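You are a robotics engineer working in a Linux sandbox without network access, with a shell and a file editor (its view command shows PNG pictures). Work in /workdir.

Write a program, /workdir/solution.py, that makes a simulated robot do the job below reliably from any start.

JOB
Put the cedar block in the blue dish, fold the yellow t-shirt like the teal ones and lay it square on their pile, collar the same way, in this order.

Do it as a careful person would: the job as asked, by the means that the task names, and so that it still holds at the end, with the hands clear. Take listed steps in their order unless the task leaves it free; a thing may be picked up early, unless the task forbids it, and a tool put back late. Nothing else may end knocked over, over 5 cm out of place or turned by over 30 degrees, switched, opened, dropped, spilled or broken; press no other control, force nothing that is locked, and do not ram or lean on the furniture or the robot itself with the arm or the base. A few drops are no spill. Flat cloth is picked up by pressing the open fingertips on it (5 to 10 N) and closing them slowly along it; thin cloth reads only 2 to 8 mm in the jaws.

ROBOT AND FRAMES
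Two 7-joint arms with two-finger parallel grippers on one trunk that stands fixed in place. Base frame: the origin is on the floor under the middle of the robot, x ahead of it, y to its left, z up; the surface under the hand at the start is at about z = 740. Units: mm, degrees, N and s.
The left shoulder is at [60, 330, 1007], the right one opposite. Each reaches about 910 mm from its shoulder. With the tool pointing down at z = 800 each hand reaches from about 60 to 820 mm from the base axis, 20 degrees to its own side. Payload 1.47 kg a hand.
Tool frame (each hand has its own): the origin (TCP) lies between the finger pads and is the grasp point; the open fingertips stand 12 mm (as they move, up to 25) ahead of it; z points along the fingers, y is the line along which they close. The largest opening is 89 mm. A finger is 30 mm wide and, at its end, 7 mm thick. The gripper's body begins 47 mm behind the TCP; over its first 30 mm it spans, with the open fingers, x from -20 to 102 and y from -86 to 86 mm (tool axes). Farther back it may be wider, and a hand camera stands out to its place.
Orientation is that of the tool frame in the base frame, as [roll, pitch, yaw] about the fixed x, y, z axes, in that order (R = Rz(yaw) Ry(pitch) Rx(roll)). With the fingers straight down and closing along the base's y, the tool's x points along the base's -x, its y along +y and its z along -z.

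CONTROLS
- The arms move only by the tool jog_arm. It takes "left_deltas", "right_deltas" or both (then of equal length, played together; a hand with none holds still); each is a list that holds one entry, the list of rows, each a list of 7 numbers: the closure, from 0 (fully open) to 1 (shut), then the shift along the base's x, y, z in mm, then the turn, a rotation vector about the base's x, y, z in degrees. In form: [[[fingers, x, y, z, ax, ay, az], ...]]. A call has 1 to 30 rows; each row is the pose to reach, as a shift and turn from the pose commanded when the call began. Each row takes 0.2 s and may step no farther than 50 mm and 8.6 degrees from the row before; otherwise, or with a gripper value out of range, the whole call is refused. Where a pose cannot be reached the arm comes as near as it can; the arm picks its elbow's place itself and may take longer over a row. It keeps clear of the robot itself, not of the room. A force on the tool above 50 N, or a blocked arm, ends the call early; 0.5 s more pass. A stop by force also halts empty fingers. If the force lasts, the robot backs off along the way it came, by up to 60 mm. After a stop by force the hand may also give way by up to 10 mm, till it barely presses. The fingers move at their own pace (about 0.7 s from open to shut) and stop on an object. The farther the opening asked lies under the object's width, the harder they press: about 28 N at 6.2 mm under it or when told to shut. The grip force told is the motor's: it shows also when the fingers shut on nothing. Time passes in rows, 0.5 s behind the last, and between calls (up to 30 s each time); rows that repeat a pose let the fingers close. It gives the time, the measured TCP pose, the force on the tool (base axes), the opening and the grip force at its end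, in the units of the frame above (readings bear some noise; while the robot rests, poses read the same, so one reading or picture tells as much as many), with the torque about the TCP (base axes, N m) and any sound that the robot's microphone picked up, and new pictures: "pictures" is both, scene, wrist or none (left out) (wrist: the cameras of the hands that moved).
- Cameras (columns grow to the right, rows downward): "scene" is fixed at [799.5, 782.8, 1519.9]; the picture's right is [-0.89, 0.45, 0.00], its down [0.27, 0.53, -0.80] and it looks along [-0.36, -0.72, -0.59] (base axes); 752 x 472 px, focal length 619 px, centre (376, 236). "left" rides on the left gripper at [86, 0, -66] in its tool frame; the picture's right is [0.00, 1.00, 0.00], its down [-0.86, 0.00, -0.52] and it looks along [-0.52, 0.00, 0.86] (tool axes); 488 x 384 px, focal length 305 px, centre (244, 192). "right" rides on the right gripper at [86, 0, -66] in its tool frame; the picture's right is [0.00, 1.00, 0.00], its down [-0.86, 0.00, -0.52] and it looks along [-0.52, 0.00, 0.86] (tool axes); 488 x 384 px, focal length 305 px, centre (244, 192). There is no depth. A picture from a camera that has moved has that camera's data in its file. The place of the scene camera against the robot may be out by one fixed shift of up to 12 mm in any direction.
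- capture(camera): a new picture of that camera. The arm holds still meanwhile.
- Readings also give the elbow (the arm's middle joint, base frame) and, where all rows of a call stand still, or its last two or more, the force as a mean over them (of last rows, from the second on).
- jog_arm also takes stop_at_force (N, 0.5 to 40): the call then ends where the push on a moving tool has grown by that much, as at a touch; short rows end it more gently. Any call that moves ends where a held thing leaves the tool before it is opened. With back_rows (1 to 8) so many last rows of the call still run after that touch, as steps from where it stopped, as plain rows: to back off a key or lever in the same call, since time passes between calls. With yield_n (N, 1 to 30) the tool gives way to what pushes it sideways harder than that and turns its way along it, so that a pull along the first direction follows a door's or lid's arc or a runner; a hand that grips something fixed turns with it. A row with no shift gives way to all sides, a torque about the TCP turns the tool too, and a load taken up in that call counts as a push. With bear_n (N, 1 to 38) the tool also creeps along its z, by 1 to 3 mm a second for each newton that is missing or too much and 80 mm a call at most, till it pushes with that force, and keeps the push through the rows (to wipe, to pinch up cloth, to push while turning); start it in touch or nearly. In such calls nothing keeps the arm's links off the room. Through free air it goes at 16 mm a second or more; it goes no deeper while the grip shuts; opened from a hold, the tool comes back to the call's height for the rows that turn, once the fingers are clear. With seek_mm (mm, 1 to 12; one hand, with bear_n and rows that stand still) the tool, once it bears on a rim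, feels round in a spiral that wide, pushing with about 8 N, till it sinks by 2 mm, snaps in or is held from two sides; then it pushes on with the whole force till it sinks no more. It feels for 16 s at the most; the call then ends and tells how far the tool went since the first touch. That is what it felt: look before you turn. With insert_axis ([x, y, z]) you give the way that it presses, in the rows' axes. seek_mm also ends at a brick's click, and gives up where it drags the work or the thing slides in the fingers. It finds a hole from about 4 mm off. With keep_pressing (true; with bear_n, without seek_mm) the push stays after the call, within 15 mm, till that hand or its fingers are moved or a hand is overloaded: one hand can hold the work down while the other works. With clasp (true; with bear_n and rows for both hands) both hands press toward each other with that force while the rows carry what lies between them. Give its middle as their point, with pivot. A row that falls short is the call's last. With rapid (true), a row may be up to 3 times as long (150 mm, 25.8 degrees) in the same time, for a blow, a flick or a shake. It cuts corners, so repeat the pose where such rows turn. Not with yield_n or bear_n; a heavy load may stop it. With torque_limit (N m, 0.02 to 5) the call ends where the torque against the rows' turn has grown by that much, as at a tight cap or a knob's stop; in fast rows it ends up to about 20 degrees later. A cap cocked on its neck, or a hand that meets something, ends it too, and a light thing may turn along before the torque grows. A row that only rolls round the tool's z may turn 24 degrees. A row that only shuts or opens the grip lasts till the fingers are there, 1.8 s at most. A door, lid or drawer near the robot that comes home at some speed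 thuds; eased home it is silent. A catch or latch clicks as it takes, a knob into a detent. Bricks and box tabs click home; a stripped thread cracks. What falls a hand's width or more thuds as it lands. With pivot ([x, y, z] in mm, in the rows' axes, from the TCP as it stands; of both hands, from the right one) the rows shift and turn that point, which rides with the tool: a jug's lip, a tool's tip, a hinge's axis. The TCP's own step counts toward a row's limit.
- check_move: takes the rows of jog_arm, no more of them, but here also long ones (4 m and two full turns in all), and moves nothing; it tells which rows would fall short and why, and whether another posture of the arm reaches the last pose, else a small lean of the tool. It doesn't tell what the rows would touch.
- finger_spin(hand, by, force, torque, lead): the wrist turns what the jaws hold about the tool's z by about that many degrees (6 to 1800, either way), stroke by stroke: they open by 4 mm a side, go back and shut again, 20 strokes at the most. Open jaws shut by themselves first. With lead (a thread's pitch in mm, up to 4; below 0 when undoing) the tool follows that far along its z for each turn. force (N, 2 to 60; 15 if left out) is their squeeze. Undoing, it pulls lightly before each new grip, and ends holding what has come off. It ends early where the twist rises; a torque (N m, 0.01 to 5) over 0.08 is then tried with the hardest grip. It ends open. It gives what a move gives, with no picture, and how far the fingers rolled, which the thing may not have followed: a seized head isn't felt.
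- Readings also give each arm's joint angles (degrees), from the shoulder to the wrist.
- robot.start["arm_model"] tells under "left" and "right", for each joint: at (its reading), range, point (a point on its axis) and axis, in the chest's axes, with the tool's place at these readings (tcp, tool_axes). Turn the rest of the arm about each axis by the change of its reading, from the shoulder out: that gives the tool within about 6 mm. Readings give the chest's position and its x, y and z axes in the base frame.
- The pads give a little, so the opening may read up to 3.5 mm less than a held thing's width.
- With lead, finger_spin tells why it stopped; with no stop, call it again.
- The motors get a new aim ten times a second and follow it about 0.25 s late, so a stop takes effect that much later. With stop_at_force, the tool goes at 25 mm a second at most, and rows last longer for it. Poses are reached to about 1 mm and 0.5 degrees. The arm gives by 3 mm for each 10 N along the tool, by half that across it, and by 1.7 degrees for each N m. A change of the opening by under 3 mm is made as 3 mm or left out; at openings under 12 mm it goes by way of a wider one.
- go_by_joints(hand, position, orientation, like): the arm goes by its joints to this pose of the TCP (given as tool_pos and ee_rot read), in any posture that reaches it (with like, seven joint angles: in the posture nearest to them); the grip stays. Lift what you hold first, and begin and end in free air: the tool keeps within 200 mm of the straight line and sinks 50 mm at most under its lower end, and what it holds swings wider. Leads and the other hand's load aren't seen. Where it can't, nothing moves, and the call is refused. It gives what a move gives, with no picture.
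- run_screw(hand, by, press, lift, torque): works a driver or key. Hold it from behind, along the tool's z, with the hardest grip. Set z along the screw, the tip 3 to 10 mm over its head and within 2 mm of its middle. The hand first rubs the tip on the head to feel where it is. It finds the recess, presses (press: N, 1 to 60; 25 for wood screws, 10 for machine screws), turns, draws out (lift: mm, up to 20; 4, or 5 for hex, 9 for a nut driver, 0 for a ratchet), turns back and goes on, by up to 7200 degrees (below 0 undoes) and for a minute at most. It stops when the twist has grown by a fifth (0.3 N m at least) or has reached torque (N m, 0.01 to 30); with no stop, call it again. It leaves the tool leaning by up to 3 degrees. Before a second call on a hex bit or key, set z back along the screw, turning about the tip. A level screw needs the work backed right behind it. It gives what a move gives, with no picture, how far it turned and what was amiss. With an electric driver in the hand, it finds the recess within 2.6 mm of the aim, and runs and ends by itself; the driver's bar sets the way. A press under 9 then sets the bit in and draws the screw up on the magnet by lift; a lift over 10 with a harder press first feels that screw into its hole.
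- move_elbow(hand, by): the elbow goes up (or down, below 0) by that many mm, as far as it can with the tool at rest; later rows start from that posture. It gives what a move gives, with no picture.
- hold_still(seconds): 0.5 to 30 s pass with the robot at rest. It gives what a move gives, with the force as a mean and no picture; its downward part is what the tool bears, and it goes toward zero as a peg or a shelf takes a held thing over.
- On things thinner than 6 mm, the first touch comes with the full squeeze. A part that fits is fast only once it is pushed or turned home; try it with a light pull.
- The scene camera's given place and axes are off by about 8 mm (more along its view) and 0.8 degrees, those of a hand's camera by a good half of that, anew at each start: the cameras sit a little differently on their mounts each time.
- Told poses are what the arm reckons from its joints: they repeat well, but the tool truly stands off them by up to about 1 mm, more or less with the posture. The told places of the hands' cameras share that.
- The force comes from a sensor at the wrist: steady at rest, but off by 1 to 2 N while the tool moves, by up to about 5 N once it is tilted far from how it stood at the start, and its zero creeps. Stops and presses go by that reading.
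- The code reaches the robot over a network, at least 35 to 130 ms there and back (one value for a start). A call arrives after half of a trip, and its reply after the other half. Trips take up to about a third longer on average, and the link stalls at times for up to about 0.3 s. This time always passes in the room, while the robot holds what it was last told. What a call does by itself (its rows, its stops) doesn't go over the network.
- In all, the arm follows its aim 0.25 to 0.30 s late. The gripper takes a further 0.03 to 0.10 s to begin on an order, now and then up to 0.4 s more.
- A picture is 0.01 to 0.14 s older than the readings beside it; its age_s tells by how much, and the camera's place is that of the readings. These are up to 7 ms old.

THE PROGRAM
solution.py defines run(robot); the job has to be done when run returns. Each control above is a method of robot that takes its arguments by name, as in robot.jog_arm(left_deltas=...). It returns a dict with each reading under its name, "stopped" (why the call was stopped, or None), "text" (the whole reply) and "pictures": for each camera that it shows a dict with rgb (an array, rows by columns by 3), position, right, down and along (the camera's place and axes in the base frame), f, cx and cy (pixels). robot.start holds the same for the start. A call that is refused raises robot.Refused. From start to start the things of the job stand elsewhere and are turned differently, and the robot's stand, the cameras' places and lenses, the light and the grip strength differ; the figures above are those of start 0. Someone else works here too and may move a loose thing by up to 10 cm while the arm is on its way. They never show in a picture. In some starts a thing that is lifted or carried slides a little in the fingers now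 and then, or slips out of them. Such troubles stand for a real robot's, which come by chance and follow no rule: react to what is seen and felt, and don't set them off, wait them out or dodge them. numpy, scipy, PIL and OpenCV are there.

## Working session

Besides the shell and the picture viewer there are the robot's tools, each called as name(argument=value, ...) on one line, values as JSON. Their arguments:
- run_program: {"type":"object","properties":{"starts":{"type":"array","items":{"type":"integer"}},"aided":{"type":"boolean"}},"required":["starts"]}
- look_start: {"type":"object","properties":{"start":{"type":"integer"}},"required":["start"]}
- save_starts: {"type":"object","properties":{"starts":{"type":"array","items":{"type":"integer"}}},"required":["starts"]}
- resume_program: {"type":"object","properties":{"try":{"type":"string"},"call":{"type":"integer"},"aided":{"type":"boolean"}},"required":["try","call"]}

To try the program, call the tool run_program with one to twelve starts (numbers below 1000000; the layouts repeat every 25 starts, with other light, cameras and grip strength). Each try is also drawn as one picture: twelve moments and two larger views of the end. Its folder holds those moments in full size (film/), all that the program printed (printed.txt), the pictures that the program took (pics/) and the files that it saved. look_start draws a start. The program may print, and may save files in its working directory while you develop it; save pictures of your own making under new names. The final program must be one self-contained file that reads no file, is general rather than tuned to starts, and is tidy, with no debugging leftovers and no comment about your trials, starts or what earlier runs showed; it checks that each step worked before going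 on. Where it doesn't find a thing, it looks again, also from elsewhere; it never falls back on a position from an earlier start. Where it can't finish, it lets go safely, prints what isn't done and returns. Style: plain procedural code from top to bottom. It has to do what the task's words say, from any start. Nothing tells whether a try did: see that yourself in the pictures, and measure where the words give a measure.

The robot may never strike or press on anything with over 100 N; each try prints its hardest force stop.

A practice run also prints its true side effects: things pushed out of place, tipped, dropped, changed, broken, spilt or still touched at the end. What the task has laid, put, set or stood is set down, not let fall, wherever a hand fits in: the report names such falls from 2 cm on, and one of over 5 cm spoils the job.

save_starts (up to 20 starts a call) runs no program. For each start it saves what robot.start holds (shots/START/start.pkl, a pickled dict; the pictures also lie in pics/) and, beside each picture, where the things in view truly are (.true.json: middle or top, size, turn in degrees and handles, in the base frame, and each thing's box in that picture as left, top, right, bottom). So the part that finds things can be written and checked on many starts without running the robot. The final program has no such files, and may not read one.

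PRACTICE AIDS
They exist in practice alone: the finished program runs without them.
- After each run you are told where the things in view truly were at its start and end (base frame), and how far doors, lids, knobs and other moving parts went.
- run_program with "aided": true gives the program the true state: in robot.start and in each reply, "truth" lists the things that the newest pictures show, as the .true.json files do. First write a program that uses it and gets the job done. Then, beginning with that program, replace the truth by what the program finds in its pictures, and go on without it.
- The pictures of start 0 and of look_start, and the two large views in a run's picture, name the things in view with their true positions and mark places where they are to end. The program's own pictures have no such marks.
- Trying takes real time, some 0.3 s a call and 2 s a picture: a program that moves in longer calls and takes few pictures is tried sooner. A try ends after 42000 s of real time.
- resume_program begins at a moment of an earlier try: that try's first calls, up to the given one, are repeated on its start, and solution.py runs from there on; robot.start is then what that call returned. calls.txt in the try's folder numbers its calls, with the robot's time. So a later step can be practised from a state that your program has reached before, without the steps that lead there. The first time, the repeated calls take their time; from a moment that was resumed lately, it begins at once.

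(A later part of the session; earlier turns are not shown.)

```bash
cd /workdir && sed -n 1,420p dev/core.py
```

```text
"""Put the cedar block in the blue dish, then fold the yellow t-shirt and lay it on the teal pile.

The shirt is opened by hanging it from its corners until it lies flat with the chest up. It is then
folded in half, and its sides are folded under as it is draped on the pile. The hand cameras look at
it after every step, and what they show decides the next one. Units: mm, degrees, N.
"""
import cv2
import numpy as np
from scipy import ndimage as ndi
from scipy.spatial.transform import Rotation as Rot

HANDS = ("left", "right")
SHOULDER = {"left": np.array([60.0, 330, 1007]), "right": np.array([60.0, -330, 1007])}
WRIST_RANGE = (230, 636)  # distances from the shoulder that the wrist can keep
CAMERA = np.array([86.0, 0, -66])  # place of a hand's camera in the tool frame
CAMERA_DIP = 31  # angle between that camera's view and the fingers
TABLE = 740.0
OPEN, PINCH_GAP = 89.0, 40.0
SWEEP = 75  # hanging cloth is drawn this far sideways as it touches down, so that its end trails behind
BLOCK, DISH, FOLDED = (70, 40), (130, 100), (236, 210)
CELL = 2.0  # the table is mapped from above on this grid
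GRID = np.stack(np.meshgrid(np.arange(140, 1080, CELL), np.arange(-1400, 760, CELL), indexing="ij"), -1)

# Lowest hue, highest hue, least saturation and least brightness, with the table taken as white.
CEDAR, YELLOW, TEAL = (5, 31, .33, .3), (31, 60, .3, .12), (150, 196, .25, .1)
BLUE, OTHER = (200, 226, .2, .1), (60, 260, .18, .1)

# The t-shirt's pattern, measured down from the top of its collar and out from its centre line.
HALF_WIDTH, PRINT_DEPTH, FOLD_DEPTH, SIDE_FOLD, COLLAR_PINCH, DIAGONAL = 167, 196, 233, 105, 56, 530
MIRROR = np.array([1, -1])
SHOULDER_SEAM, CUFF, HEM = np.array([(46, 150), (138, 248), (472, HALF_WIDTH)])
CORNERS = {"shoulder": SHOULDER_SEAM, "hem": HEM}
WAIST = np.array([FOLD_DEPTH, HALF_WIDTH - 20])
HALF = np.array([(8, 0), (0, 56), SHOULDER_SEAM, CUFF, (202, 208), (190, HALF_WIDTH), HEM])
OUTLINE = np.vstack([HALF, HALF[:0:-1] * MIRROR])
RIM = np.vstack([np.linspace(p, q, 1 + int(np.hypot(*(p - q)) / 30), endpoint=False) for p, q in zip(OUTLINE, np.roll(OUTLINE, -1, axis=0))])
MIDDLE = np.array([250, 0])
SHEET = np.vstack([MIDDLE + share * (RIM - MIDDLE) for share in np.arange(1, 11) / 10])
MOST_STEPS = 40

# The hands' way over the pile that folds both sides of the shirt under: offset toward the held side, and height.
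DRAPE = [(25, 370), (25, 350), (-141, 193), (-141, 183), (-25, 95), (51, 40), (89, 14)]

arms = {}  # the robot, and each hand's pose, opening and camera corrections
room = {}  # what is known of the table and the things on it
exec(open("/workdir/dev/hooks.py").read()) #H


# ---------------------------------------------------------------- geometry

def unit(degrees):
    return np.stack([np.cos(np.radians(degrees)), np.sin(np.radians(degrees))], -1)


def azimuth(v):
    return np.degrees(np.arctan2(v[..., 1], v[..., 0]))


def length(v):
    return np.linalg.norm(v, axis=-1)


def wrap(degrees, period=360):
    return (degrees + period / 2) % period - period / 2


def shifted(origin, heading, ahead, left=0):
    """The point so far ahead of and to the left of origin, as seen along heading."""
    return origin + np.asarray(ahead)[..., None] * unit(heading) + np.asarray(left)[..., None] * unit(heading + 90)


def local(points, origin, heading):
    """How far points lie ahead of and to the left of origin."""
    return (points - origin) @ unit(heading), (points - origin) @ unit(heading + 90)


def attitude(yaw, tilt=0):
    """Fingers down with the camera toward yaw, their tips swung that way by tilt."""
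    return Rot.from_euler("xyz", [180, -tilt, yaw], degrees=True)


def fingertips(gap):
    """How far the fingertips stand ahead of the TCP."""
    return 25 - 13 * (gap / OPEN) ** 2


def overreach(offset, axis):
    """By how much the wrist leaves its range with the TCP at offset from the shoulder and the tool along axis."""
    d = offset - 247 * axis
    along = (d * axis).sum(-1)
    wrist = np.hypot(along, np.sqrt(np.maximum((d * d).sum(-1) - along ** 2, 0)) - 76)
    return np.maximum(0, np.maximum(wrist - WRIST_RANGE[1], WRIST_RANGE[0] - wrist))


def within_reach(hand, point, rot):
    """The orientation nearest to rot, leaning from or toward the shoulder, in which the hand reaches point."""
    offset = point - SHOULDER[hand]
    if overreach(offset, rot.apply([0, 0, 1])) == 0:
        return rot
    leans = np.arange(-40, 100)
    turns = Rot.from_rotvec(np.outer(leans, [*unit(azimuth(offset) - 90), 0]), degrees=True)
    return turns[int(np.argmin(100 * overreach(offset, turns.apply(rot.apply([0, 0, 1]))) + abs(leans)))] * rot


def pinch_table():
    """Best yaw, tilt and cost of a pinch with level fingertips, by distance (cm) and wanted yaw (5 degrees).

    Angles count from the direction away from the shoulder.
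    """
    yaw, tilt = (a.ravel() for a in np.meshgrid(np.arange(-140, 141, 5.), np.arange(-24, 57, 2.)))
    axis = np.column_stack([unit(yaw) * np.sin(np.radians(tilt))[:, None], -np.cos(np.radians(tilt))])
    askew = wrap(yaw - np.arange(0, 360, 5)[:, None])
    table = []
    for distance in range(0, 1000, 10):
        miss = overreach(np.array([distance, 0, TABLE + 20 - SHOULDER["left"][2]]), axis)
        cost = (askew / 12) ** 2 + (tilt / 10) ** 2 + (yaw / 80) ** 4 + np.where(miss > 0, 1000 + 10 * miss, 0)
        table.append(np.column_stack([yaw[cost.argmin(1)], tilt[cost.argmin(1)], cost.min(1)]))
    return np.array(table)


PINCHES = pinch_table()


def pinch_pose(hand, xy, yaw, either_way=True):
    """Yaw, tilt and cost of a pinch at xy that comes nearest to the wanted yaw or, if allowed, to its opposite."""
    offset = xy - SHOULDER[hand][:2]
    twist = wrap(yaw - azimuth(offset), 180 if either_way else 360)
    best = PINCHES[np.minimum(np.ceil(length(offset) / 10), 99).astype(int), np.round(twist / 5).astype(int) % 72]
    return best[..., 0] + azimuth(offset), best[..., 1], best[..., 2]


# ---------------------------------------------------------------- moving

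def note(reply):
    for hand in HANDS:
        if hand + "_tool_pos" in reply:
            arms[hand].update(at=np.array(reply[hand + "_tool_pos"], float), width=reply[hand + "_grip_width"],
                              rot=Rot.from_euler("xyz", reply[hand + "_ee_rot"], degrees=True), joints=reply[hand + "_joint angles"])
    heard(reply) #D
    return reply


def pose(hand):
    return arms[hand]["at"], arms[hand]["rot"], arms[hand]["gap"]


def deltas(rows):
    """Each hand's poses, given as (place, orientation, opening), in the form that the robot takes."""
    return {hand + "_deltas": [[[float(v) for v in (1 - gap / OPEN, *(place - arms[hand]["at"]),
                                                    *(rot * arms[hand]["rot"].inv()).as_rotvec(degrees=True))]
                                for place, rot, gap in poses]] for hand, poses in rows.items()}


def play(rows, **options):
    """One call of jog_arm."""
    reply = arms["robot"].jog_arm(**deltas(rows), **{"pictures": "none", **options})
    for hand, poses in rows.items():
        arms[hand]["gap"] = poses[-1][2]
    return note(reply)


def can_reach(stops):
    """Tells whether the arms can go through stops, each a dict of the hands' poses, clear of each other."""
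    try:
        text = arms["robot"].check_move(**deltas({h: [stop[h] for stop in stops] for h in stops[0]}))["text"]
    except arms["robot"].Refused:
        log("check refused") #D
        return False
    log("check", len(stops), text[:330].replace("\n", " ")) #D
    return "fall short" not in text


def between(start, goal, step):
    """Rows that take the hands from one stop to the next in a straight line, leaning where their reach asks for it."""
    def apart(a, b):
        return max(max(length(a[h][0] - b[h][0]) / step, np.degrees((a[h][1] * b[h][1].inv()).magnitude()) / 8.4) for h in goal)

    def part_way(hand, t):
        (at, rot, _), (to, end_rot, gap) = start[hand], goal[hand]
        place = at + t * (to - at)
        return place, within_reach(hand, place, Rot.from_rotvec(t * (end_rot * rot.inv()).as_rotvec()) * rot), gap
    count = int(np.ceil(max(1, apart(start, goal))))
    rows = [start]
    for t in np.arange(1, count + 1) / count:
        row, last = {h: part_way(h, t) for h in goal}, rows[-1]
        parts = int(np.ceil(max(1, apart(last, row) - .01)))
        rows += [{h: (last[h][0] + s * (row[h][0] - last[h][0]), Rot.from_rotvec(s * (row[h][1] * last[h][1].inv()).as_rotvec()) * last[h][1],
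                      row[h][2]) for h in goal} for s in np.arange(1, parts + 1) / parts]
    return rows[1:]


def move(stops, step=48, **options):
    """Go through stops, each a dict of the hands' poses.

    A stop that can't be reached is passed over. Where the hands make no more headway, the move ends as "stuck".
    """
    hands, halts = list(stops[0]), 0
    while True:
        rows = []
        for number, stop in enumerate(stops):
            rows += [(number, row) for row in between(rows[-1][1] if rows else {h: pose(h) for h in hands}, stop, step)]
        sent = rows[:30]
        reply = play({h: [row[h] for _, row in sent] for h in hands}, **options)
        off = [max(length(row[h][0] - arms[h]["at"]) for h in hands) for _, row in sent]
        if reply["stopped"]:
            return reply
        if off[-1] < 12:
            stops = stops[rows[30][0]:] if len(rows) > 30 else []
        else:
            log("SHORT", np.argmin(off), "of", len(off), round(off[-1]), reply["text"][:300]) #D
            stops = stops[sent[int(np.argmin(off))][0] + 1:]
            halts = halts + 1 if np.argmin(off) == 0 and off[-1] > 60 else 0
        if halts == 3:
            return dict(reply, stopped="stuck")
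        if not stops:
            return reply


def grip(hands, gap):
    play({h: [(*pose(h)[:2], gap)] * 2 for h in hands})


def touch_down(hand):
    """Lower the hand slowly until it meets something; tells whether it did."""
    at, rot, gap = pose(hand)
    for _ in range(2):
        at = arms[hand]["at"]
        if play({hand: [(at - [0, 0, 3 * k], rot, gap) for k in range(1, 31)]}, stop_at_force=3)["stopped"]:
            return True
    return False


def free_hands():
    """Set down whatever the hands hold where they are, let go of it and lift them clear."""
    laden = [h for h in HANDS if arms[h]["gap"] < arms[h]["width"] - .8]
    if laden:
        move([{h: (np.array([*at[:2], min(at[2], room["pile_top"] + 70)]), rot, gap) for h, (at, rot, gap) in zip(laden, map(pose, laden))}])
    for hand in laden:
        touch_down(hand)
        grip([hand], min(arms[hand]["width"] + 25, OPEN))
    rise()


def camera_pose(place, tilt, yaw=0):
    """The hand's pose that puts its camera at place, looking down and by tilt toward yaw."""
    rot = attitude(yaw, CAMERA_DIP + tilt)
    return np.array(place, float) - rot.apply(CAMERA), rot, OPEN


def rise():
    """Lift both hands well clear of the table."""
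    if min(arms[h]["at"][2] for h in HANDS) < TABLE + 200:
        move([{h: (np.array([*at[:2], max(at[2], TABLE + 220)]), rot, gap) for h, (at, rot, gap) in zip(HANDS, map(pose, HANDS))}])


def make_ready(hand, bearing):
    """Put an arm into its upright posture, with the hand held out at this bearing from the shoulder."""
    place = np.array([*shifted(SHOULDER[hand][:2], bearing, 560), TABLE + 300])
    try:
        note(arms["robot"].go_by_joints(hand=hand, position=place.tolist(), orientation=[180, -10, bearing], like=[bearing, 10, 0, 95, 0, 80, 0]))
    except arms["robot"].Refused:
        log("ready refused") #D
        move([{hand: (place, attitude(bearing, 10), arms[hand]["gap"])}])


def make_room_for(hand):
    rise()
    make_ready(HANDS[hand == "left"], -25 if hand == "left" else 25)


def take_turn(hand):
    make_room_for(hand)
    make_ready(hand, -25 if hand == "left" else 10)


def both_ready():
    rise()
    make_ready("right", -5)
    make_ready("left", -25)


# ---------------------------------------------------------------- seeing

def photos(stops):
    """Move, and take a picture with each hand that moved, corrected for its camera's colour cast and mount."""
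    reply = move(stops + stops[-1:], pictures="wrist")
    if len(stops[0]) > 1 and any(length(arms[h]["at"] - stops[-1][h][0]) > 40 for h in HANDS):
        both_ready()
        reply = move(stops[-1:] * 2, pictures="wrist")
    shots = {}
    for hand in stops[0]:
        shot = dict(reply["pictures"].get(hand) or arms["robot"].capture(camera=hand)["pictures"][hand])
        keep(hand, shot, reply) #D
        rgb = cv2.GaussianBlur(shot["rgb"].astype("f4"), (0, 0), .6) + 1
        if "grey" not in arms[hand]:
            grey = rgb[rgb.min(2) > .68 * rgb.max(2)]
            arms[hand]["grey"] = np.median(grey[grey.sum(1) >= np.percentile(grey.sum(1), 60)], axis=0)
        shot["rgb"] = rgb / arms[hand]["grey"]
        shot["position"] = shot["position"] + arms[hand]["mount"] @ np.array([shot["down"], shot["right"]])
        shots[hand] = shot
    return shots


def top_view(shots, z, grid=GRID):
    """Hue, saturation and brightness over the grid at height z; zero where nothing is seen."""
    view, best = np.zeros((*grid.shape[:2], 3), "f4"), np.zeros(grid.shape[:2])
    for shot in shots:
        ray = np.dstack([grid, np.full(best.shape, z)]) - shot["position"]
        depth = np.maximum(ray @ shot["along"], 1)
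        u, v = (shot[c] - .5 + shot["f"] * (ray @ shot[axis]) / depth for c, axis in (("cx", "right"), ("cy", "down")))
        rows, columns = shot["rgb"].shape[:2]
        beside_fingers = (v < shot["cy"] + 44) | (abs(u - shot["cx"]) < 100)
        worth = np.minimum(np.minimum(u, columns - 1 - u), 8 * np.minimum(v, rows - 1 - v)) * beside_fingers
        view[worth > best] = cv2.remap(shot["rgb"], u.astype("f4"), v.astype("f4"), cv2.INTER_LINEAR)[worth > best]
        best = np.maximum(best, worth)
    return cv2.cvtColor(view, cv2.COLOR_RGB2HSV)


def coloured(view, colour):
    return (view[..., 0] > colour[0]) & (view[..., 0] < colour[1]) & (view[..., 1] > colour[2]) & (view[..., 2] > colour[3])


def pale(view, saturation):
    return (view[..., 1] < saturation) & (view[..., 2] > .4)


def blobs(mask):
    """The few largest patches of a mask."""
    labels, _ = ndi.label(ndi.binary_opening(mask))
    return [labels == 1 + k for k in np.argsort(-np.bincount(labels.ravel())[1:])[:4]]


def patches(view, colour, margin=5):
    """The largest patches of a colour that lie at least margin inside the table's edge, with their holes filled."""
    mask = ndi.binary_opening(coloured(view, colour) & (room["inside"] > margin))
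    return [ndi.binary_fill_holes(blob) for blob in blobs(ndi.binary_closing(mask, iterations=3))] or [mask]


def area(mask):
    return mask.sum() * CELL ** 2


def distance_from(mask):
    """A chart of the distance from a mask, negative inside it."""
    return (ndi.distance_transform_edt(~mask) - ndi.distance_transform_edt(mask)) * CELL


def at_points(chart, points):
    """The values of a chart over GRID at these points."""
    index = np.clip(np.round((points - GRID[0, 0]) / CELL).astype(int), 0, np.array(chart.shape) - 1)
    return chart[index[..., 0], index[..., 1]]


def rectangle(mask):
    """Centre, direction of the long side, length and width of the least rectangle round a mask."""
    centre, size, angle = cv2.minAreaRect(GRID[mask].astype("f4"))
    return np.array(centre), angle + 90 * (size[1] > size[0]), max(size), min(size)


def find_box(shots, colour, z, sides, near=None):
    """Centre and direction of the thing of this colour that shows with about these sides; of several, the nearest."""
    found = []
    for mask in patches(top_view(shots, z), colour, 20):
        if area(mask) > .4 * sides[0] * sides[1]:
            centre, angle, long, short = rectangle(mask)
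            log("box", colour[0], centre.round(), round(angle), round(long), round(short)) #D
            if abs(long - sides[0]) < 25 and abs(short - sides[1]) < 20:
                found.append((centre, angle))
    return min(found, key=lambda box: 0 if near is None else length(box[0] - near), default=None)


def find_print(view, garment, toward=None):
    """Centre of the print's white band, direction of the collar and the cloth's shear, if the print lies flat in view.

    The sun above the band tells where the collar is. It may be covered if toward gives that direction roughly.
    """
    printed = pale(view, .28) & ndi.binary_erosion(garment, iterations=4)
    white = [GRID[b] for b in blobs(printed & (view[..., 2] > .5 * view[printed, 2].max(initial=0)))[:2] if area(b) > 600]
    if not white:
        return None
    band, *suns = sorted(white, key=lambda points: -np.trace(np.cov(points.T)))
    centre = band.mean(0)
    heading = azimuth(np.linalg.eigh(np.cov(band.T))[1][:, 0])
    log("print", centre.round(), round(wrap(heading), 1), "sun", [np.round(local(sun.mean(0), centre, heading)) for sun in suns], "band", np.ptp(local(band, centre, heading), axis=1).round(), toward) #D
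    if np.ptp(local(band, centre, heading)[1]) < 88:
        return None
    for collar in (wrap(heading), wrap(heading + 180)):
        up, aside = local(suns[0].mean(0), centre, collar) if suns else (0, 0)
        if 36 < up < 66 and abs(aside) < 12:
            return centre, collar, aside / up
        if toward is not None and abs(wrap(collar - toward)) < 20:
            return centre, collar, 0
    return None


def corners(shirt):
    """The corners of the shirt's outline, each as (place, outward azimuth, sharpness); a straight edge would score 0.5."""
    disc = cv2.getStructuringElement(cv2.MORPH_ELLIPSE, (41, 41)).astype("f4")
    sharp = (1 - cv2.filter2D(shirt.astype("f4"), -1, disc / disc.sum())) * shirt
    points, found = GRID[shirt], []
    while not found or sharp.max() > .58:
        place = GRID.reshape(-1, 2)[sharp.argmax()]
        found.append((place, azimuth(place - points[length(points - place) < 55].mean(0)), sharp.max()))
        sharp[length(GRID - place) < 55] = 0
    return found


def cover(shirt, origin, heading, ahead, left):
    """The share of a rectangle, given by its ranges ahead and to the left of origin, that the shirt covers."""
    return at_points(shirt, shifted(origin, heading, *np.meshgrid(np.linspace(*ahead, 15), np.linspace(*left, 15)))).mean()


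# ---------------------------------------------------------------- the room

def unfold_arms():
    """Bring both arms into an elbow-up posture with the cameras in front."""
    for hand, place, like in (("left", [400, 480, 1100], [-15, -30, 0, 110, 0, 80, 0]),
                              ("right", [430, -380, 1130], [-5, -35, 0, 115, 0, 70, 0])):
        note(arms["robot"].go_by_joints(hand=hand, position=place, orientation=[180, 0, 0], like=like))
```

```bash
cd /workdir && sed -n 420,760p dev/core.py
```

```text
def calibrate_cameras():
    """Turn each camera about the vertical: how far the table seems to shift tells the error of its mount."""
    yaws = (-35, 35)
    pairs = [photos([{"left": camera_pose([450, 220, 1350], 8, yaw), "right": camera_pose([450, -480, 1350], 8, yaw)}])
             for yaw in yaws]
    for hand in HANDS:
        views = [top_view([pair[hand]], TABLE) for pair in pairs]
        both = ndi.binary_erosion((views[0][..., 2] > 0) & (views[1][..., 2] > 0), iterations=16)
        window = ndi.gaussian_filter(both.astype("f4"), 6)
        charts = [ndi.gaussian_laplace(view[..., 2], 2) * window for view in views]
        match = cv2.matchTemplate(np.pad(charts[1], 12), charts[0], cv2.TM_CCORR)
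        shift = (np.array(np.unravel_index(ndi.zoom(match, 97 / 25).argmax(), (97, 97))) / 4 - 12) * CELL
        turned = [np.column_stack([unit(yaw), unit(yaw + 90)]) for yaw in yaws]
        arms[hand]["mount"] = np.linalg.solve(turned[1] - turned[0], shift)
        log("mount", hand, arms[hand]["mount"].round(1)) #D


def overview(y, x=None, apart=410):
    """Pictures from high above with one camera over y and the other one beside it."""
    x = np.clip(room["front"] + 120, 420, 510) if x is None else x
    tilt = np.clip(azimuth(np.array([660, room.get("back", 1000) + 15 - x])) - 32, -4, 14)
    ys = {"left": y, "right": min(y - apart, -200)} if y > -20 else {"left": max(y + apart, 40), "right": max(y, -720)}
    clear = {h: (arms[h]["at"] + [0, 0, 60 * (arms[h]["at"][2] < TABLE + 200)], *pose(h)[1:]) for h in HANDS}
    shots = photos([clear, {h: camera_pose([x, ys[h], 1400], tilt) for h in HANDS}])
    return list(shots.values())


def map_table(shots):
    """Find the table's edges; tells whether it was seen."""
    top = ndi.binary_opening(pale(top_view(shots, TABLE), .12), np.ones((15, 15)))
    points = GRID[top & (top.sum(1) * CELL > 260)[:, None] & (top.sum(0) * CELL > 160)]
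    if len(points) * CELL ** 2 < 2e5:
        return False
    low, high = np.percentile(points, .15, axis=0), np.percentile(points, 99.85, axis=0)
    room.update(front=low[0], back=high[0], inside=np.minimum(GRID - low, high - GRID).min(2), others=np.zeros(GRID.shape[:2], bool))
    log("table", low, high) #D
    return True


def map_pile(shots):
    """Find the pile by the print on top of it, and how much it and the other things are in the way; tells whether it was seen."""
    view = top_view(shots, room["pile_top"])
    chest = find_print(view, patches(view, TEAL)[0])
    if chest is None:
        return False
    room["pile"] = shifted(*chest[:2], 85), chest[1]
    ahead, left = local(GRID, *room["pile"])
    room["from_pile"] = distance_from((abs(ahead) < FOLDED[0] / 2 + 2) & (abs(left) < FOLDED[1] / 2 + 2))
    view = top_view(shots, TABLE + 12)
    in_sight = (view[..., 2] > 0) & (distance_from(patches(view, YELLOW)[0]) > 20)
    room["others"][in_sight] = (coloured(view, OTHER) & (room["inside"] > 10) & (room["from_pile"] > 30))[in_sight]
    room["free"] = np.minimum(room["from_pile"], distance_from(ndi.binary_opening(room["others"], iterations=3)))
    room["clutter"] = (np.clip(15 - room["free"], 0, 60) + 4 * np.clip(15 - room["from_pile"], 0, 40)
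                       + 4 * np.maximum(0, GRID[..., 0] + 20 - room["back"]))
    room.update(pile_size=np.array(FOLDED)) #D
    log("pile", room["pile"]) #D
    return True


def search(found, places):
    """Look from one place after another until found(pictures) gives something; the pictures add up."""
    shots = []
    for place in places:
        shots = overview(*place) + shots
        result = found(shots)
        if result:
            return result
    return None


def surface(xy, margin):
    """The height of what lies within margin of xy."""
    if at_points(room["from_pile"], xy) < margin:
        return room["pile_top"]
    return TABLE + 16 * (at_points(room["free"], xy) < margin)


# ---------------------------------------------------------------- the block

def block_and_dish(shots):
    """The block, the dish and whether the block lies on the pile."""
    block, dish = find_box(shots, CEDAR, room["pile_top"] + 10, BLOCK), find_box(shots, BLUE, TABLE + 14, DISH)
    pile = GRID[patches(top_view(shots, room["pile_top"]), TEAL)[0]]
    on_pile = bool(block) and (length(pile - block[0]) < 55).sum() * CELL ** 2 > 3000
    if not on_pile:
        block = find_box(shots, CEDAR, TABLE + 14, BLOCK)
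    return (block, dish, on_pile) if block and dish else None


def block_grip(block, dish):
    """The easiest way to take the block and to set it along the dish: hand, yaw from its length, tilt, yaw in the dish."""
    ways = []
    for hand in HANDS:
        offsets = [np.array([*xy, z]) - SHOULDER[hand] for xy, z in ((block[0], TABLE + 55), (dish[0], TABLE + 25))]
        for turn in (0, 90, 180, 270):
            for askew in (0, -20, 20):
                yaws = (block[1] + turn, block[1] + wrap(dish[1] - block[1], 180) + turn + askew)
                twist = max(abs(wrap(yaw - azimuth(offset))) for yaw, offset in zip(yaws, offsets))
                for tilt in range(-20, 46, 5):
                    miss = sum(overreach(offset, attitude(yaw, tilt).apply([0, 0, 1])) for yaw, offset in zip(yaws, offsets))
                    cost = 5 * miss + abs(tilt) + abs(askew) / 2 + turn % 180 / 4 + twist / 20 + max(0, twist - 120)
                    ways.append((cost, hand, turn, tilt, turn + askew))
    return min(ways)[1:]


def peek(hand, point, rot, gap):
    """A close picture of point, from a little way back along the fingers."""
    place = np.array(point) - rot.apply([17, 0, 174])
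    return list(photos([{hand: (place, rot, gap)}]).values())


def home_in(hand, thing, colour, z, sides, turn, tilt):
    """Look closely at a thing until it is seen where it was last taken to be; gives its centre and direction."""
    for _ in range(4):
        seen = find_box(peek(hand, [*thing[0], z], attitude(thing[1] + turn, tilt), arms[hand]["gap"]), colour, z, sides, thing[0])
        if seen is None:
            return None
        moved = length(seen[0] - thing[0])
        thing = (seen[0], thing[1] + wrap(seen[1] - thing[1], 180))
        if moved < 20:
            return thing
    return None


def find_dish_holding(hand, dish, turn, tilt):
    """Home in on the dish, with wider looks round its last place if it has been moved away."""
    for step in ([0, 0], [0, 90], [0, -90], [90, 0], [-90, 0]):
        seen = home_in(hand, (dish[0] + step, dish[1]), BLUE, TABLE + 14, DISH, turn, tilt)
        if seen:
            return seen
    return None


def carry_block(block, dish, on_pile):
    """One attempt at taking the block to the dish; tells whether it was set down there."""
    hand, turn, tilt, turn_in_dish = block_grip(block, dish)
    log("block grip", hand, turn, tilt, turn_in_dish) #D
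    take_turn(hand)
    width = BLOCK[0] if turn % 180 else BLOCK[1]
    gap = arms[hand]["gap"] = min(width + 26, OPEN)
    under = room["pile_top"] if on_pile else TABLE
    block = home_in(hand, block, CEDAR, under + 12, BLOCK, turn, tilt)
    if block is None:
        return False
    rot = attitude(block[1] + turn, tilt)
    aim = np.array([*block[0], under + 8]) - rot.apply([0, 0, 20])
    move([{hand: (aim + [0, 0, 40], rot, gap)}])
    if not touch_down(hand):
        return False
    felt = arms[hand]["at"][2] + rot.apply([-15 * np.sign(tilt), 0, fingertips(gap)])[2]
    log("felt", felt) #D
    taken_at = arms[hand]["at"] + [0, 0, fingertips(width) - fingertips(gap) + 3]
    move([{hand: (taken_at, rot, gap)}])
    grip([hand], width - 12)
    if abs(arms[hand]["width"] - width + 2) > 5:
        grip([hand], gap)
        return False
    if on_pile:
        room["pile_top"] = felt
    move([{hand: (taken_at + [0, 0, 45], rot, width - 12)}])
    dish = find_dish_holding(hand, (dish[0], block[1] + wrap(dish[1] - block[1], 180)), turn_in_dish, tilt)
    if dish:
        rot = attitude(dish[1] + turn_in_dish, tilt)
        aim = np.array([*dish[0], TABLE + 8]) - rot.apply([0, 0, 20])
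    move([{hand: (aim + [0, 0, 35], rot, width - 12)}])
    set_down = arms[hand]["width"] > width - 8 and touch_down(hand) and dish is not None
    grip([hand], width + 10)
    return set_down


def put_block_in_dish():
    """Tells whether the block has come to lie in the dish. One that slips in is taken again and set down."""
    set_down = True
    for attempt in range(7):
        seen = search(block_and_dish, [(room["dish"][1] - 100,), (-150,), (420,), (150, 560), (-450,)])
        if seen is None:
            return False
        block, dish, _ = seen
        room["dish"] = dish[0]
        ahead, left = local(block[0], *dish)
        log("block in dish?", round(ahead), round(left)) #D
        if abs(ahead) < 24 and abs(left) < 19 and abs(wrap(block[1] - dish[1], 180)) < 40 and (set_down or attempt > 3):
            return True
        if attempt < 6:
            set_down = carry_block(*seen)
    return False


# ---------------------------------------------------------------- handling cloth

def pinch_cost(hand, xy, yaw, either_way=True):
    """How awkward a pinch at xy is: for reach, for the table's edges and for things under the fingers or the hand."""
    _, tilt, cost = pinch_pose(hand, xy, yaw, either_way)
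    behind = shifted(xy, azimuth(xy - SHOULDER[hand][:2]), -70)
    return (cost + (np.maximum(0, length(xy - SHOULDER[hand][:2]) - 790) / 12) ** 2 + np.clip(50 - at_points(room["free"], xy), 0, 45) ** 2 / 20
            + np.maximum(0, 40 - at_points(room["inside"], xy)) ** 2 / 10
            + np.maximum(0, xy[..., 0] + 125 - tilt - room["back"]) ** 2 / 10
            + (tilt > 36) * np.maximum(0, 50 - at_points(room["from_pile"], behind)))


def pair_cost(left, right):
    """How awkward it is to pinch these two spots, with the jaws closing square to the line between them."""
    line = azimuth(left - right)
    return pinch_cost("left", left, line) + pinch_cost("right", right, line) + (wrap(line - 90) / 65) ** 4


def carry_cost(hand, xy, z):
    """How awkward it is to hold cloth at this place."""
    far = np.hypot(length(xy - SHOULDER[hand][:2]), z - SHOULDER[hand][2])
    return ((np.maximum(0, far - 760) / 35) ** 2 + 30 * np.maximum(0, far - 890) + (np.maximum(0, 340 - far) / 20) ** 2
            + 5 * np.maximum(0, xy[..., 0] + 115 - room["back"]) + 5 * np.maximum(0, 205 - xy[..., 0]))


def grasp_at(hand, spot, inward, yaw, either_way=True, least_tilt=-90):
    """A planned pinch. Its tip is the point of the fingertips, in the tool frame, that meets the cloth."""
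    yaw, tilt, _ = pinch_pose(hand, spot, yaw, either_way)
    tilt = max(tilt, least_tilt)
    return dict(spot=spot, inward=inward, yaw=yaw, tilt=tilt, tip=np.array([np.clip(-.8 * tilt, -12, 12), 0, 24]))


def approach(grasps):
    """The stops that bring the open fingertips down to just over the cloth."""
    def over(hand, grasp, height):
        rot = attitude(grasp["yaw"], grasp["tilt"])
        place = np.array([*grasp["spot"], surface(grasp["spot"], 50) + height]) - rot.apply(grasp["tip"])
        return place, within_reach(hand, place, rot) if height > 50 else rot, PINCH_GAP
    return [{h: over(h, g, height) for h, g in grasps.items()} for height in (115, 24, 4)]


def held_point(hand, tip):
    return (arms[hand]["at"] + arms[hand]["rot"].apply(tip))[:2]


def pinch(grasps):
    """Pinch the cloth as planned, and again further inward where a hand comes up empty; tells whether all hold it."""
    empty = list(grasps)
    for _ in range(3):
        log("pinch", {h: (g["spot"].round(), round(g["yaw"]), g["tilt"]) for h, g in grasps.items() if h in empty}) #D
        move(approach({h: grasps[h] for h in empty}))
        rows = {}
        for hand in empty:
            if surface(grasps[hand]["spot"], 50) > surface(grasps[hand]["spot"], -10):
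                touch_down(hand)
            # The finger on the other hand's side stays put, so that the cloth between the hands isn't strained.
            at, rot, _ = pose(hand)
            line = sum(g["spot"] - grasps[hand]["spot"] for g in grasps.values())
            jaws = rot.apply([0, 1, 0])
            slide = jaws * (jaws[:2] @ line) / max(length(line), 1) * PINCH_GAP / 2
            rows[hand] = [(at + t * slide, rot, (1 - t) * PINCH_GAP) for t in (0, .25, .5, .75, 1, 1)]
        play(rows, bear_n=6)
        empty = [h for h in empty if arms[h]["width"] < 1.5]
        if not empty:
            for hand, grasp in grasps.items():
                grasp["spot"] = held_point(hand, grasp["tip"])
            return True
        let_go(empty)
        for hand in empty:
            grasps[hand]["spot"] = shifted(grasps[hand]["spot"], grasps[hand]["inward"], 12)
    let_go([h for h in grasps if h not in empty])
    return False


def let_go(hands):
    if hands:
        opened = {h: (*pose(h)[:2], PINCH_GAP + 5) for h in hands}
        move([opened, opened, {h: (at - rot.apply([0, 0, 35]) + [0, 0, 35], rot, gap) for h, (at, rot, gap) in opened.items()}])


def holds(hands):
    return all(arms[h]["width"] > .8 for h in hands)


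def hold_of(grasps, slack=0, lean=24):
    """The middle between the hands, the heading square to their line, and each hand's grasp as seen in that frame.

    A hand keeps its tilt only where that takes its wrist away from the other hand.
    """
    spots = [grasps[h]["spot"] for h in HANDS if h in grasps]
    middle, heading = np.mean(spots, axis=0), wrap(azimuth(spots[0] - spots[-1]) - 90) if len(spots) > 1 else 0
    hold = {}
    for hand, g in grasps.items():
        left = local(g["spot"], middle, heading)[1]
        away = g["tilt"] * (unit(g["yaw"]) @ (middle - g["spot"])) > 0
        hold[hand] = dict(left=left - np.sign(left) * slack / 2, yaw=g["yaw"] - heading, tilt=min(g["tilt"], 35) * away, tip=g["tip"], lean=lean)
    return middle, heading, hold


def holding(hold, middle, heading, z):
    """The stop at which the fingertips of a hold stand about middle, at height z.

    Where one hand is behind the other, each leans to its own side.
    """
    stop = {}
    for hand, g in hold.items():
        point = np.array([*shifted(middle, heading, 0, g["left"]), z[hand] if isinstance(z, dict) else z])
        lean = g["lean"] * np.sign(g["left"]) * np.sin(np.radians(heading))
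        rot = Rot.from_rotvec([*lean * unit(heading + 90), 0], degrees=True) * attitude(heading + g["yaw"], g["tilt"])
        rot = within_reach(hand, point - within_reach(hand, point, rot).apply(g["tip"]), rot)
        stop[hand] = (point - rot.apply(g["tip"]), rot, 0)
    return stop


def swing(hold, start, goal):
    """Stops that carry a hold from start to goal, each (middle, heading, height), keeping the hands' distance."""
    count = 1 + int(abs(goal[1] - start[1]) / 30)
    return [holding(hold, *(a + (b - a) * k / count for a, b in zip(start, goal))) for k in range(count + 1)]


def hanging(points, a, b):
    """How far points of the pattern lie toward a from the middle, and how deep they hang, when it is held at a and b."""
    along, across = local(points, (a + b) / 2, azimuth(a - b))
    return along, abs(across)


def plan_lays(held, drop, least_run, body, next_cost, senses, may_overhang=False):
    """Ways to lay down cloth that hangs by drop, so that it lies clear and can be taken next.

    The hands run sideways while they sink; after a short run the cloth's low end is bunched or hangs over the table's
    edge. Places on the cloth are given as (left, depth): body lists some, and next_cost is handed a function that puts
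    them on the table. A way is (cost, where the hands finish, their heading, the sense in which the cloth then lies
    from them along it, the length of their run).
    """
    _, held_heading, hold = held
    places = GRID[::10, ::10][(room["inside"][::10, ::10] > 26) & (abs(GRID[::10, ::10, 1] - room["work_y"]) < 500)]
    full_run, plans = drop + SWEEP + 40, []
    for heading in range(-100, 101, 10):
        turn = heading * (len(hold) > 1)

        def hands_cost(middle, z):
            cost = 0
            for hand, g in hold.items():
                xy = shifted(middle, heading, 0, g["left"])
                twist = abs(turn + g["yaw"] - azimuth(xy - SHOULDER[hand][:2]))
                cost = cost + carry_cost(hand, xy, z) + np.maximum(0, twist - 130) ** 2 / 20
                if z < TABLE + 100:
                    cost = cost + np.clip(45 - at_points(room["from_pile"], xy), 0, 45) / 2 + np.maximum(0, 25 - at_points(room["inside"], xy)) ** 2 / 40
            return cost
        finish = (turn / 70) ** 4 + ((turn - held_heading) / 90) ** 4 + hands_cost(places, TABLE + 40)
        for sense, reluctance in senses.items():
```

```bash
cd /workdir && sed -n 760,1060p dev/core.py
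```

```text
        for sense, reluctance in senses.items():
            def spot(left, depth):
                return shifted(places, heading, sense * depth, left)
            overhang = np.maximum(0, room["front"] + 20 - spot(body[:, :1], body[:, 1:])[..., 0]).mean(0)
            cost = finish + reluctance + next_cost(spot) + ((overhang / 6) ** 2 if may_overhang else 6 * overhang)
            for run in np.linspace(least_run, full_run, 4):
                start = spot(0, run)
                lying = spot(body[:, :1], body[:, 1:] * (run - SWEEP / 2) / drop)
                swept = at_points(room["clutter"], lying).mean(0) + 6 * np.maximum(0, 125 - length(lying - room["dish"])).max(0)
                beyond = np.maximum(0, room["front"] + 60 - start[:, 0])
                total = (cost + swept + hands_cost(start, TABLE + drop + 30) + ((full_run - run) / np.where(beyond > 60, 70, 40)) ** 2
                         + beyond / (30 if len(hold) > 1 else 2))
                plans.append((total.min(), places[total.argmin()], heading, sense, run))
    return sorted(plans, key=lambda plan: plan[0])


def lay_stops(held, drop, plan):
    """The stops that lift the cloth until it hangs free, and those that lay it down as planned."""
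    (middle, held_heading, hold), (_, finish, heading, sense, run) = held, plan
    turn = heading * (len(hold) > 1)
    rise = 150 if len(hold) > 1 else drop + 40
    lift = swing(hold, (middle, held_heading, TABLE + rise), (shifted(finish, heading, sense * run), turn, TABLE + drop + 40))
    low = {h: surface(shifted(finish, heading, 0, g["left"]), 65) + 16 for h, g in hold.items()}
    slope = min(run - SWEEP, drop - 30)
    return lift, [holding(hold, shifted(finish, heading, sense * ahead), turn, {h: max(low[h], TABLE + height) for h in hold})
                  for ahead, height in ((run, drop + 8), (run - SWEEP, drop - 40), (slope, slope - 20), (slope / 2, slope / 2 - 15), (0, 0))]


def spanning(held, span):
    return *held[:2], {h: dict(g, left=np.sign(g["left"]) * span / 2) for h, g in held[2].items()}


def lay_out(grasps, drop, plan, span=0):
    """Lift the pinched cloth, draw it taut (to span at most) and lay it down; tells whether the hands kept hold of it."""
    log("plan", *plan) #D
    held = hold_of(grasps)
    lift, _ = lay_stops(held, drop, plan)
    move(lift + lift[-1:] * 2)
    if holds(grasps) and span > 2 * held[2][min(grasps)]["left"] + 10:
        reply = move(lay_stops(spanning(held, span), drop, plan)[0][-1:], step=10, stop_at_force=4)
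        reached = length(held_point("left", grasps["left"]["tip"]) - held_point("right", grasps["right"]["tip"]))
        log("taut", round(2 * held[2]["left"]["left"]), round(reached), round(span), bool(reply["stopped"])) #D
        held = spanning(held, reached - 8 * bool(reply["stopped"]))
    stops = lay_stops(held, drop, plan)[1]
    if move(stops, step=42)["stopped"]:
        move(stops[-1:])
    kept = holds(grasps)
    _, finish, heading, sense, run = plan
    room.update(let_go_at={h: held_point(h, g["tip"]) for h, g in grasps.items()}, sense=sense, laid=run - SWEEP / 2,
                shirt_y=shifted(finish, heading, sense * drop / 2)[1])
    let_go(list(grasps))
    return kept


def pinch_pair(picks, leaning=()):
    """Pinches for the two hands' picks, with the jaws square to their line or else leaning to the hand's own shoulder."""
    line = azimuth(picks[0][0] - picks[1][0])
    return {h: grasp_at(h, spot, inward, azimuth(spot - SHOULDER[h][:2]) - 20 * np.sign(SHOULDER[h][1]), False, 30) if h in leaning
            else grasp_at(h, spot, inward, line) for h, (spot, inward, _) in zip(HANDS, picks)}


def pinches_in_reach(picks):
    near = HANDS[int(picks[1][0][0] < picks[0][0][0])]
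    styles = (pinch_pair(picks, leaning) for leaning in ((), (near,), HANDS))
    return next((grasps for grasps in styles if can_reach(approach(grasps))), None)


def hangs(name, picks, following, lead=None, face=0, drop=None, least_run=None, stretch=25):
    """The ways to lift the shirt at two picks, each (spot, inward azimuth, point of the pattern), and to lay it afresh.

    following costs the next pinches, given a function that puts points of the pattern on the table. The face that is
    uppermost toward lead stays so if face is positive and goes under if it is negative; its size tells how much that
    matters.
    """
    ways = []
    for left, right in (picks, picks[::-1]):
        awkward = pair_cost(left[0], right[0])
        if awkward > 300:
            continue
        span = max(length(left[0] - right[0]), length(left[2] - right[2]) * (stretch > 0))
        held = spanning(hold_of(pinch_pair((left, right))), span)
        body = np.column_stack(hanging(SHEET, left[2], right[2]))
        depth = drop or body[:, 1].max()
        body = np.unique(np.round(body / 70), axis=0) * 70
        sense = 1 if lead is None else int(np.sign(local(lead, *held[:2])[0] * (face or 1)))
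        plans = plan_lays(held, depth, least_run or depth + 10, body, lambda spot: following(lambda point: spot(*hanging(point, left[2], right[2]))),
                          {sense: 0, -sense: abs(face)} if abs(face) < 500 else {sense: 0}, name in CORNERS)
        order = (left, right)
        ways += [dict(cost=awkward / 2 + plan[0], name=name, picks=order, span=span, stretch=stretch, drop=depth, plan=plan) for plan in plans]
    return ways


def hang(ways):
    """Carry out the cheapest of the ways that the arms can do. Gives its name or "lost", or None if there is none."""
    ways, pinches, tried = sorted((way for way in ways if way["cost"] < 400), key=lambda way: way["cost"]), {}, []
    if ways:
        both_ready()
    for way in ways:
        picks, plan = way["picks"], way["plan"]
        if any(other["picks"] is picks and other["plan"][2:4] == plan[2:4] and other["plan"][4] < plan[4] + 80 for other in tried):
            continue
        if id(picks) not in pinches:
            pinches[id(picks)] = pinches_in_reach(picks)
        grasps = pinches[id(picks)]
        if not grasps:
            continue
        log(way["name"], "cost", round(way["cost"]), "drop", round(way["drop"]), [p[2].round() for p in picks], plan) #D
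        if can_reach(approach(grasps) + sum(lay_stops(spanning(hold_of(grasps), way["span"]), way["drop"], plan), [])):
            room["held_by"] = [pick[2] for pick in picks]
            span = (way["span"] + way["stretch"]) * (way["stretch"] > 0)
            return way["name"] if pinch(grasps) and lay_out(grasps, way["drop"], plan, span) else "lost"
        tried.append(way)
        if len(tried) == 30:
            break
    return None


# ---------------------------------------------------------------- opening the shirt

def either_hand(a, b):
    return np.minimum(pair_cost(a, b), pair_cost(b, a))


def inset(point):
    """Where the pattern is pinched for this corner."""
    return point + 24 * unit(azimuth(MIDDLE - point))


def lay_strand(grasps):
    """Trail the shirt from one hand over the table, clear of the pile and so that the strand's ends can be pinched."""
    def next_cost(spot):
        held_end, clearance = spot(0, 20), at_points(room["from_pile"], spot(0, body[:, 1:])).min(0)
        pinches = [either_hand(held_end, spot(left, DIAGONAL - 30)) + either_hand(held_end, spot(left, 300)) / 4 for left in (-45, 45)]
        return np.mean(pinches, axis=0) + np.maximum(0, 80 - clearance) ** 2 / 150
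    body = np.array([(side * (30 + 12 * k), DIAGONAL * k / 6) for k in range(7) for side in (1, 0, -1)])
    plan = plan_lays(hold_of(grasps), DIAGONAL, DIAGONAL, body, next_cost, {1: 0, -1: 0})[0]
    return "strand" if lay_out(grasps, DIAGONAL, plan) else "lost"


def stale(spot):
    """Tells whether a hand has just let go here. Cloth that it has bunched would stay so in another pinch."""
    return any(length(spot - held) < 80 for held in room["let_go_at"].values())


def farthest_corner(shirt, point):
    """The pick at a sharp corner far from this point that the right hand can take."""
    place, outward, _ = max(corners(shirt), key=lambda c: length(c[0] - point) + 100 * c[2] - 220 * stale(c[0])
                            - pinch_cost("right", shifted(c[0], c[1], -22), c[1]))
    return shifted(place, outward, -22), outward + 180


def draw_out(shirt, pick):
    """Hang the shirt from one pick and lay it in a strand: the opposite corner comes to lie at the far end.

    It is lifted toward its middle, so that it peels off what it lies on instead of dragging that along.
    """
    spot, inward = pick[:2]
    grasps = {"right": grasp_at("right", spot, inward, inward + 180)}
    take_turn("right")
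    if not pinch(grasps):
        return "lost"
    middle, heading, hold = hold_of(grasps)
    over = (middle + GRID[shirt].mean(0)) / 2
    over[0] = min(over[0], room["back"] - 150)
    move([holding(hold, middle, heading, TABLE + 130), holding(hold, over, heading, TABLE + DIAGONAL + 40)])
    grasps["right"]["spot"] = over
    return lay_strand(grasps)


def hang_by_diagonal(shirt):
    """Take both ends of a strand that runs from a shoulder to a hem corner: this bares the other shoulder."""
    found = corners(shirt)
    near = min(found, key=lambda c: length(c[0] - room["let_go_at"]["right"]))
    far = max(found, key=lambda c: length(c[0] - near[0]))
    log("strand", near, far, length(far[0] - near[0])) #D
    if length(far[0] - near[0]) < .8 * DIAGONAL:
        return None
    picks = [(shifted(place, outward, -22), outward + 180, inset(point))
             for (place, outward, _), point in ((near, SHOULDER_SEAM * MIRROR), (far, HEM))]

    def following(put):
        ends = [put(pick[2]) for pick in picks]
        return sum(np.minimum(*(either_hand(put(inset(corner)), end) for end in ends)) for corner in (SHOULDER_SEAM, HEM * MIRROR)) / 2
    return hang(hangs("diagonal", picks, following, drop=320, least_run=300, stretch=45))


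def rim_of(shirt):
    return GRID[shirt & ~ndi.binary_erosion(shirt)]


def pick_on_rim(shirt, place, point):
    """The pick at this place on the shirt's outline, which is taken to be that point of the pattern."""
    inward = azimuth(GRID[shirt & (length(GRID - place) < 55)].mean(0) - place)
    return shifted(place, inward, 24), inward, inset(point)


def diagonal_picks(shirt):
    """The corners that can be taken once the shirt is laid down from a diagonal, by name and side.

    The free cuff lies farthest from the hands' line. From there the outline bulges along both shoulders to the one
    hand, and falls straight to the hem corner at the other. A slim peak is the free hem corner instead, and a
    broad one is the whole hem, which shows that the hands held both cuffs.
    """
    left, right = (room["let_go_at"][h] for h in HANDS)
    middle, heading = (left + right) / 2, azimuth(left - right) - 90 * room["sense"]
    rim = rim_of(shirt)
    depth, along = local(rim, middle, heading)
    apex = max(corners(shirt), key=lambda corner: local(corner[0], middle, heading)[0] + 150 * corner[2])[0]
    height, aside = local(apex, middle, heading)
    if height < 170:
        return {}
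    ends = {side: rim[(side * along - 3 * np.maximum(0, depth - 25)).argmax()] for side in (1, -1)}
    bulges = {}
    for side, end in ends.items():
        ahead, out = local(GRID[shirt], apex, azimuth(end - apex))
        bulges[side] = ((side * out < 0) & (ahead > 110)).sum() * CELL ** 2
    top = max(bulges, key=bulges.get)
    log("apex", apex, round(height), bulges) #D
    if height > 235 and np.ptp(along[depth > height - 45]) > 275:
        places = {("hem", side): rim[(depth + side * along / 2).argmax()] for side in (1, -1)}
    elif bulges[top] < 6500:
        top = max(ends, key=lambda side: length(ends[side] - apex))
        places = {("hem", 1): apex, ("hem", -1): ends[-top], ("shoulder", 1): ends[top]}
    else:
        elsewhere = 1000 * ((top * local(rim, apex, azimuth(ends[top] - apex))[1] > 5) | (top * (along - aside) < 0))
        shoulder = rim[(abs(length(rim - apex) - length(CUFF - SHOULDER_SEAM)) + elsewhere).argmin()]
        other = rim[(abs(length(rim - shoulder) - 2 * SHOULDER_SEAM[1]) + elsewhere).argmin()]
        places = {("shoulder", -1): shoulder, ("shoulder", 1): other}
    return {(name, side): pick_on_rim(shirt, place, CORNERS[name] * [1, side]) for (name, side), place in places.items()}


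def recognise(view, shirt):
    """Fit the pattern, doubled over the line between the hands that laid it, to the shirt's outline and its print.

    Gives the fit's score, up to 1, and a function that puts points of the pattern on the table.
    """
    left, right = (room["let_go_at"][h] for h in HANDS)
    middle, heading, sense = (left + right) / 2, azimuth(left - right) - 90, room["sense"]

    def put(points, a, b, sunk):
        along, depth = hanging(points, a, b)
        return shifted(middle, heading, sense * np.clip(depth - sunk, -10, room["laid"] + 20), along)
    depths, alongs = np.meshgrid(np.arange(-100, room["laid"], 5.), np.arange(-400, 400, 5.), indexing="ij")
    window = shifted(middle, heading, sense * depths, alongs)
    on_table = at_points(room["inside"], window) > 0
    seen = at_points(shirt, window) & on_table
    white = GRID[pale(view, .28) & ndi.binary_erosion(shirt, iterations=5)]
    rim, fits = inset(RIM), []
    for a in rim[rim[:, 1] > -1]:
        for b in rim[abs(length(rim - a) - length(left - right) - 15) < 40]:
            along, across = local(OUTLINE, (a + b) / 2, azimuth(a - b))
            meant = sum(length(abs(point) - abs(aim)) < 5 for point, aim in zip((a, b), room["held_by"]))
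            for sunk in (0, 25, 50, 80, 120):
                drawn = np.zeros(seen.shape, "u1")
                for side in (1, -1):
                    cv2.fillPoly(drawn, [np.int32(np.column_stack([along + 400, side * across - sunk + 100]) / 5 + .5)], 1)
                drawn[:17] = 0
                astray = length(put(np.array([PRINT_DEPTH - 10, 0]), a, b, sunk) - white.mean(0)) if len(white) > 200 else 0
                overlap = (drawn & seen).sum() / ((drawn & on_table) | seen).sum()
                fits.append((overlap - np.clip(astray - 40, 0, 150) / 1000 + .03 * meant, a, b, sunk))
    score, *fit = max(fits, key=lambda fit: fit[0])
    log("fit", score, *[np.round(v) for v in fit]) #D
    sketch(lambda points: put(points, *fit)) #D
    room["held_by"] = fit[:2]
    return score, lambda points: put(points, *fit)


def is_bare(point):
    """Tells whether no other layer of the shirt comes near this point of the pattern, the way it was laid."""
    along, depth = hanging(np.vstack([point, SHEET[length(SHEET - point) > 120]]), *room["held_by"])
    return np.hypot(along[1:] - along[0], depth[1:] - depth[0]).min() > 40


def open_picks(shirt, put):
    """The corners of the pattern, by name and side, that lie at the shirt's edge with no other layer near them."""
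    picks = {}
    for name, corner in CORNERS.items():
        edge = rim_of(shirt) if name == "shoulder" else np.array([found[0] for found in corners(shirt)])
        for side in (1, -1):
            place = put(corner * [1, side])
            seen = edge[length(edge - place).argmin()]
            log("pick", name, side, place.round(), seen, is_bare(corner * [1, side])) #D
            if is_bare(corner * [1, side]) and at_points(room["inside"], place) > -15 and length(seen - place) < 75:
                picks[name, side] = pick_on_rim(shirt, seen, corner * [1, side])
    return picks


def opening_hangs(shirt, picks, chest_up, face):
    """The ways to hang the shirt from both shoulders or both hem corners, so that it lies open with its chest up."""
    def following(put):
        again = np.minimum(*(either_hand(put(inset(corner)), put(inset(corner * MIRROR))) for corner in (HEM, SHOULDER_SEAM)))
        sun = put(np.array([PRINT_DEPTH - 50, 0]))
        unseen = 2 * np.maximum(0, 40 - at_points(room["inside"], sun)) + np.clip(70 - at_points(room["from_pile"], sun), 0, 70) / 2
        return np.minimum(1.5 * either_hand(put(WAIST), put(WAIST * MIRROR)) + unseen, 100 + again) + again / 3
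    return [way for name, least_run in (("shoulder", 350), ("hem", 460)) if (name, 1) in picks and (name, -1) in picks
            for way in hangs(name, [picks[name, 1], picks[name, -1]], following, GRID[shirt].mean(0), face if chest_up else -face,
                             least_run=least_run)]


# ---------------------------------------------------------------- folding
```

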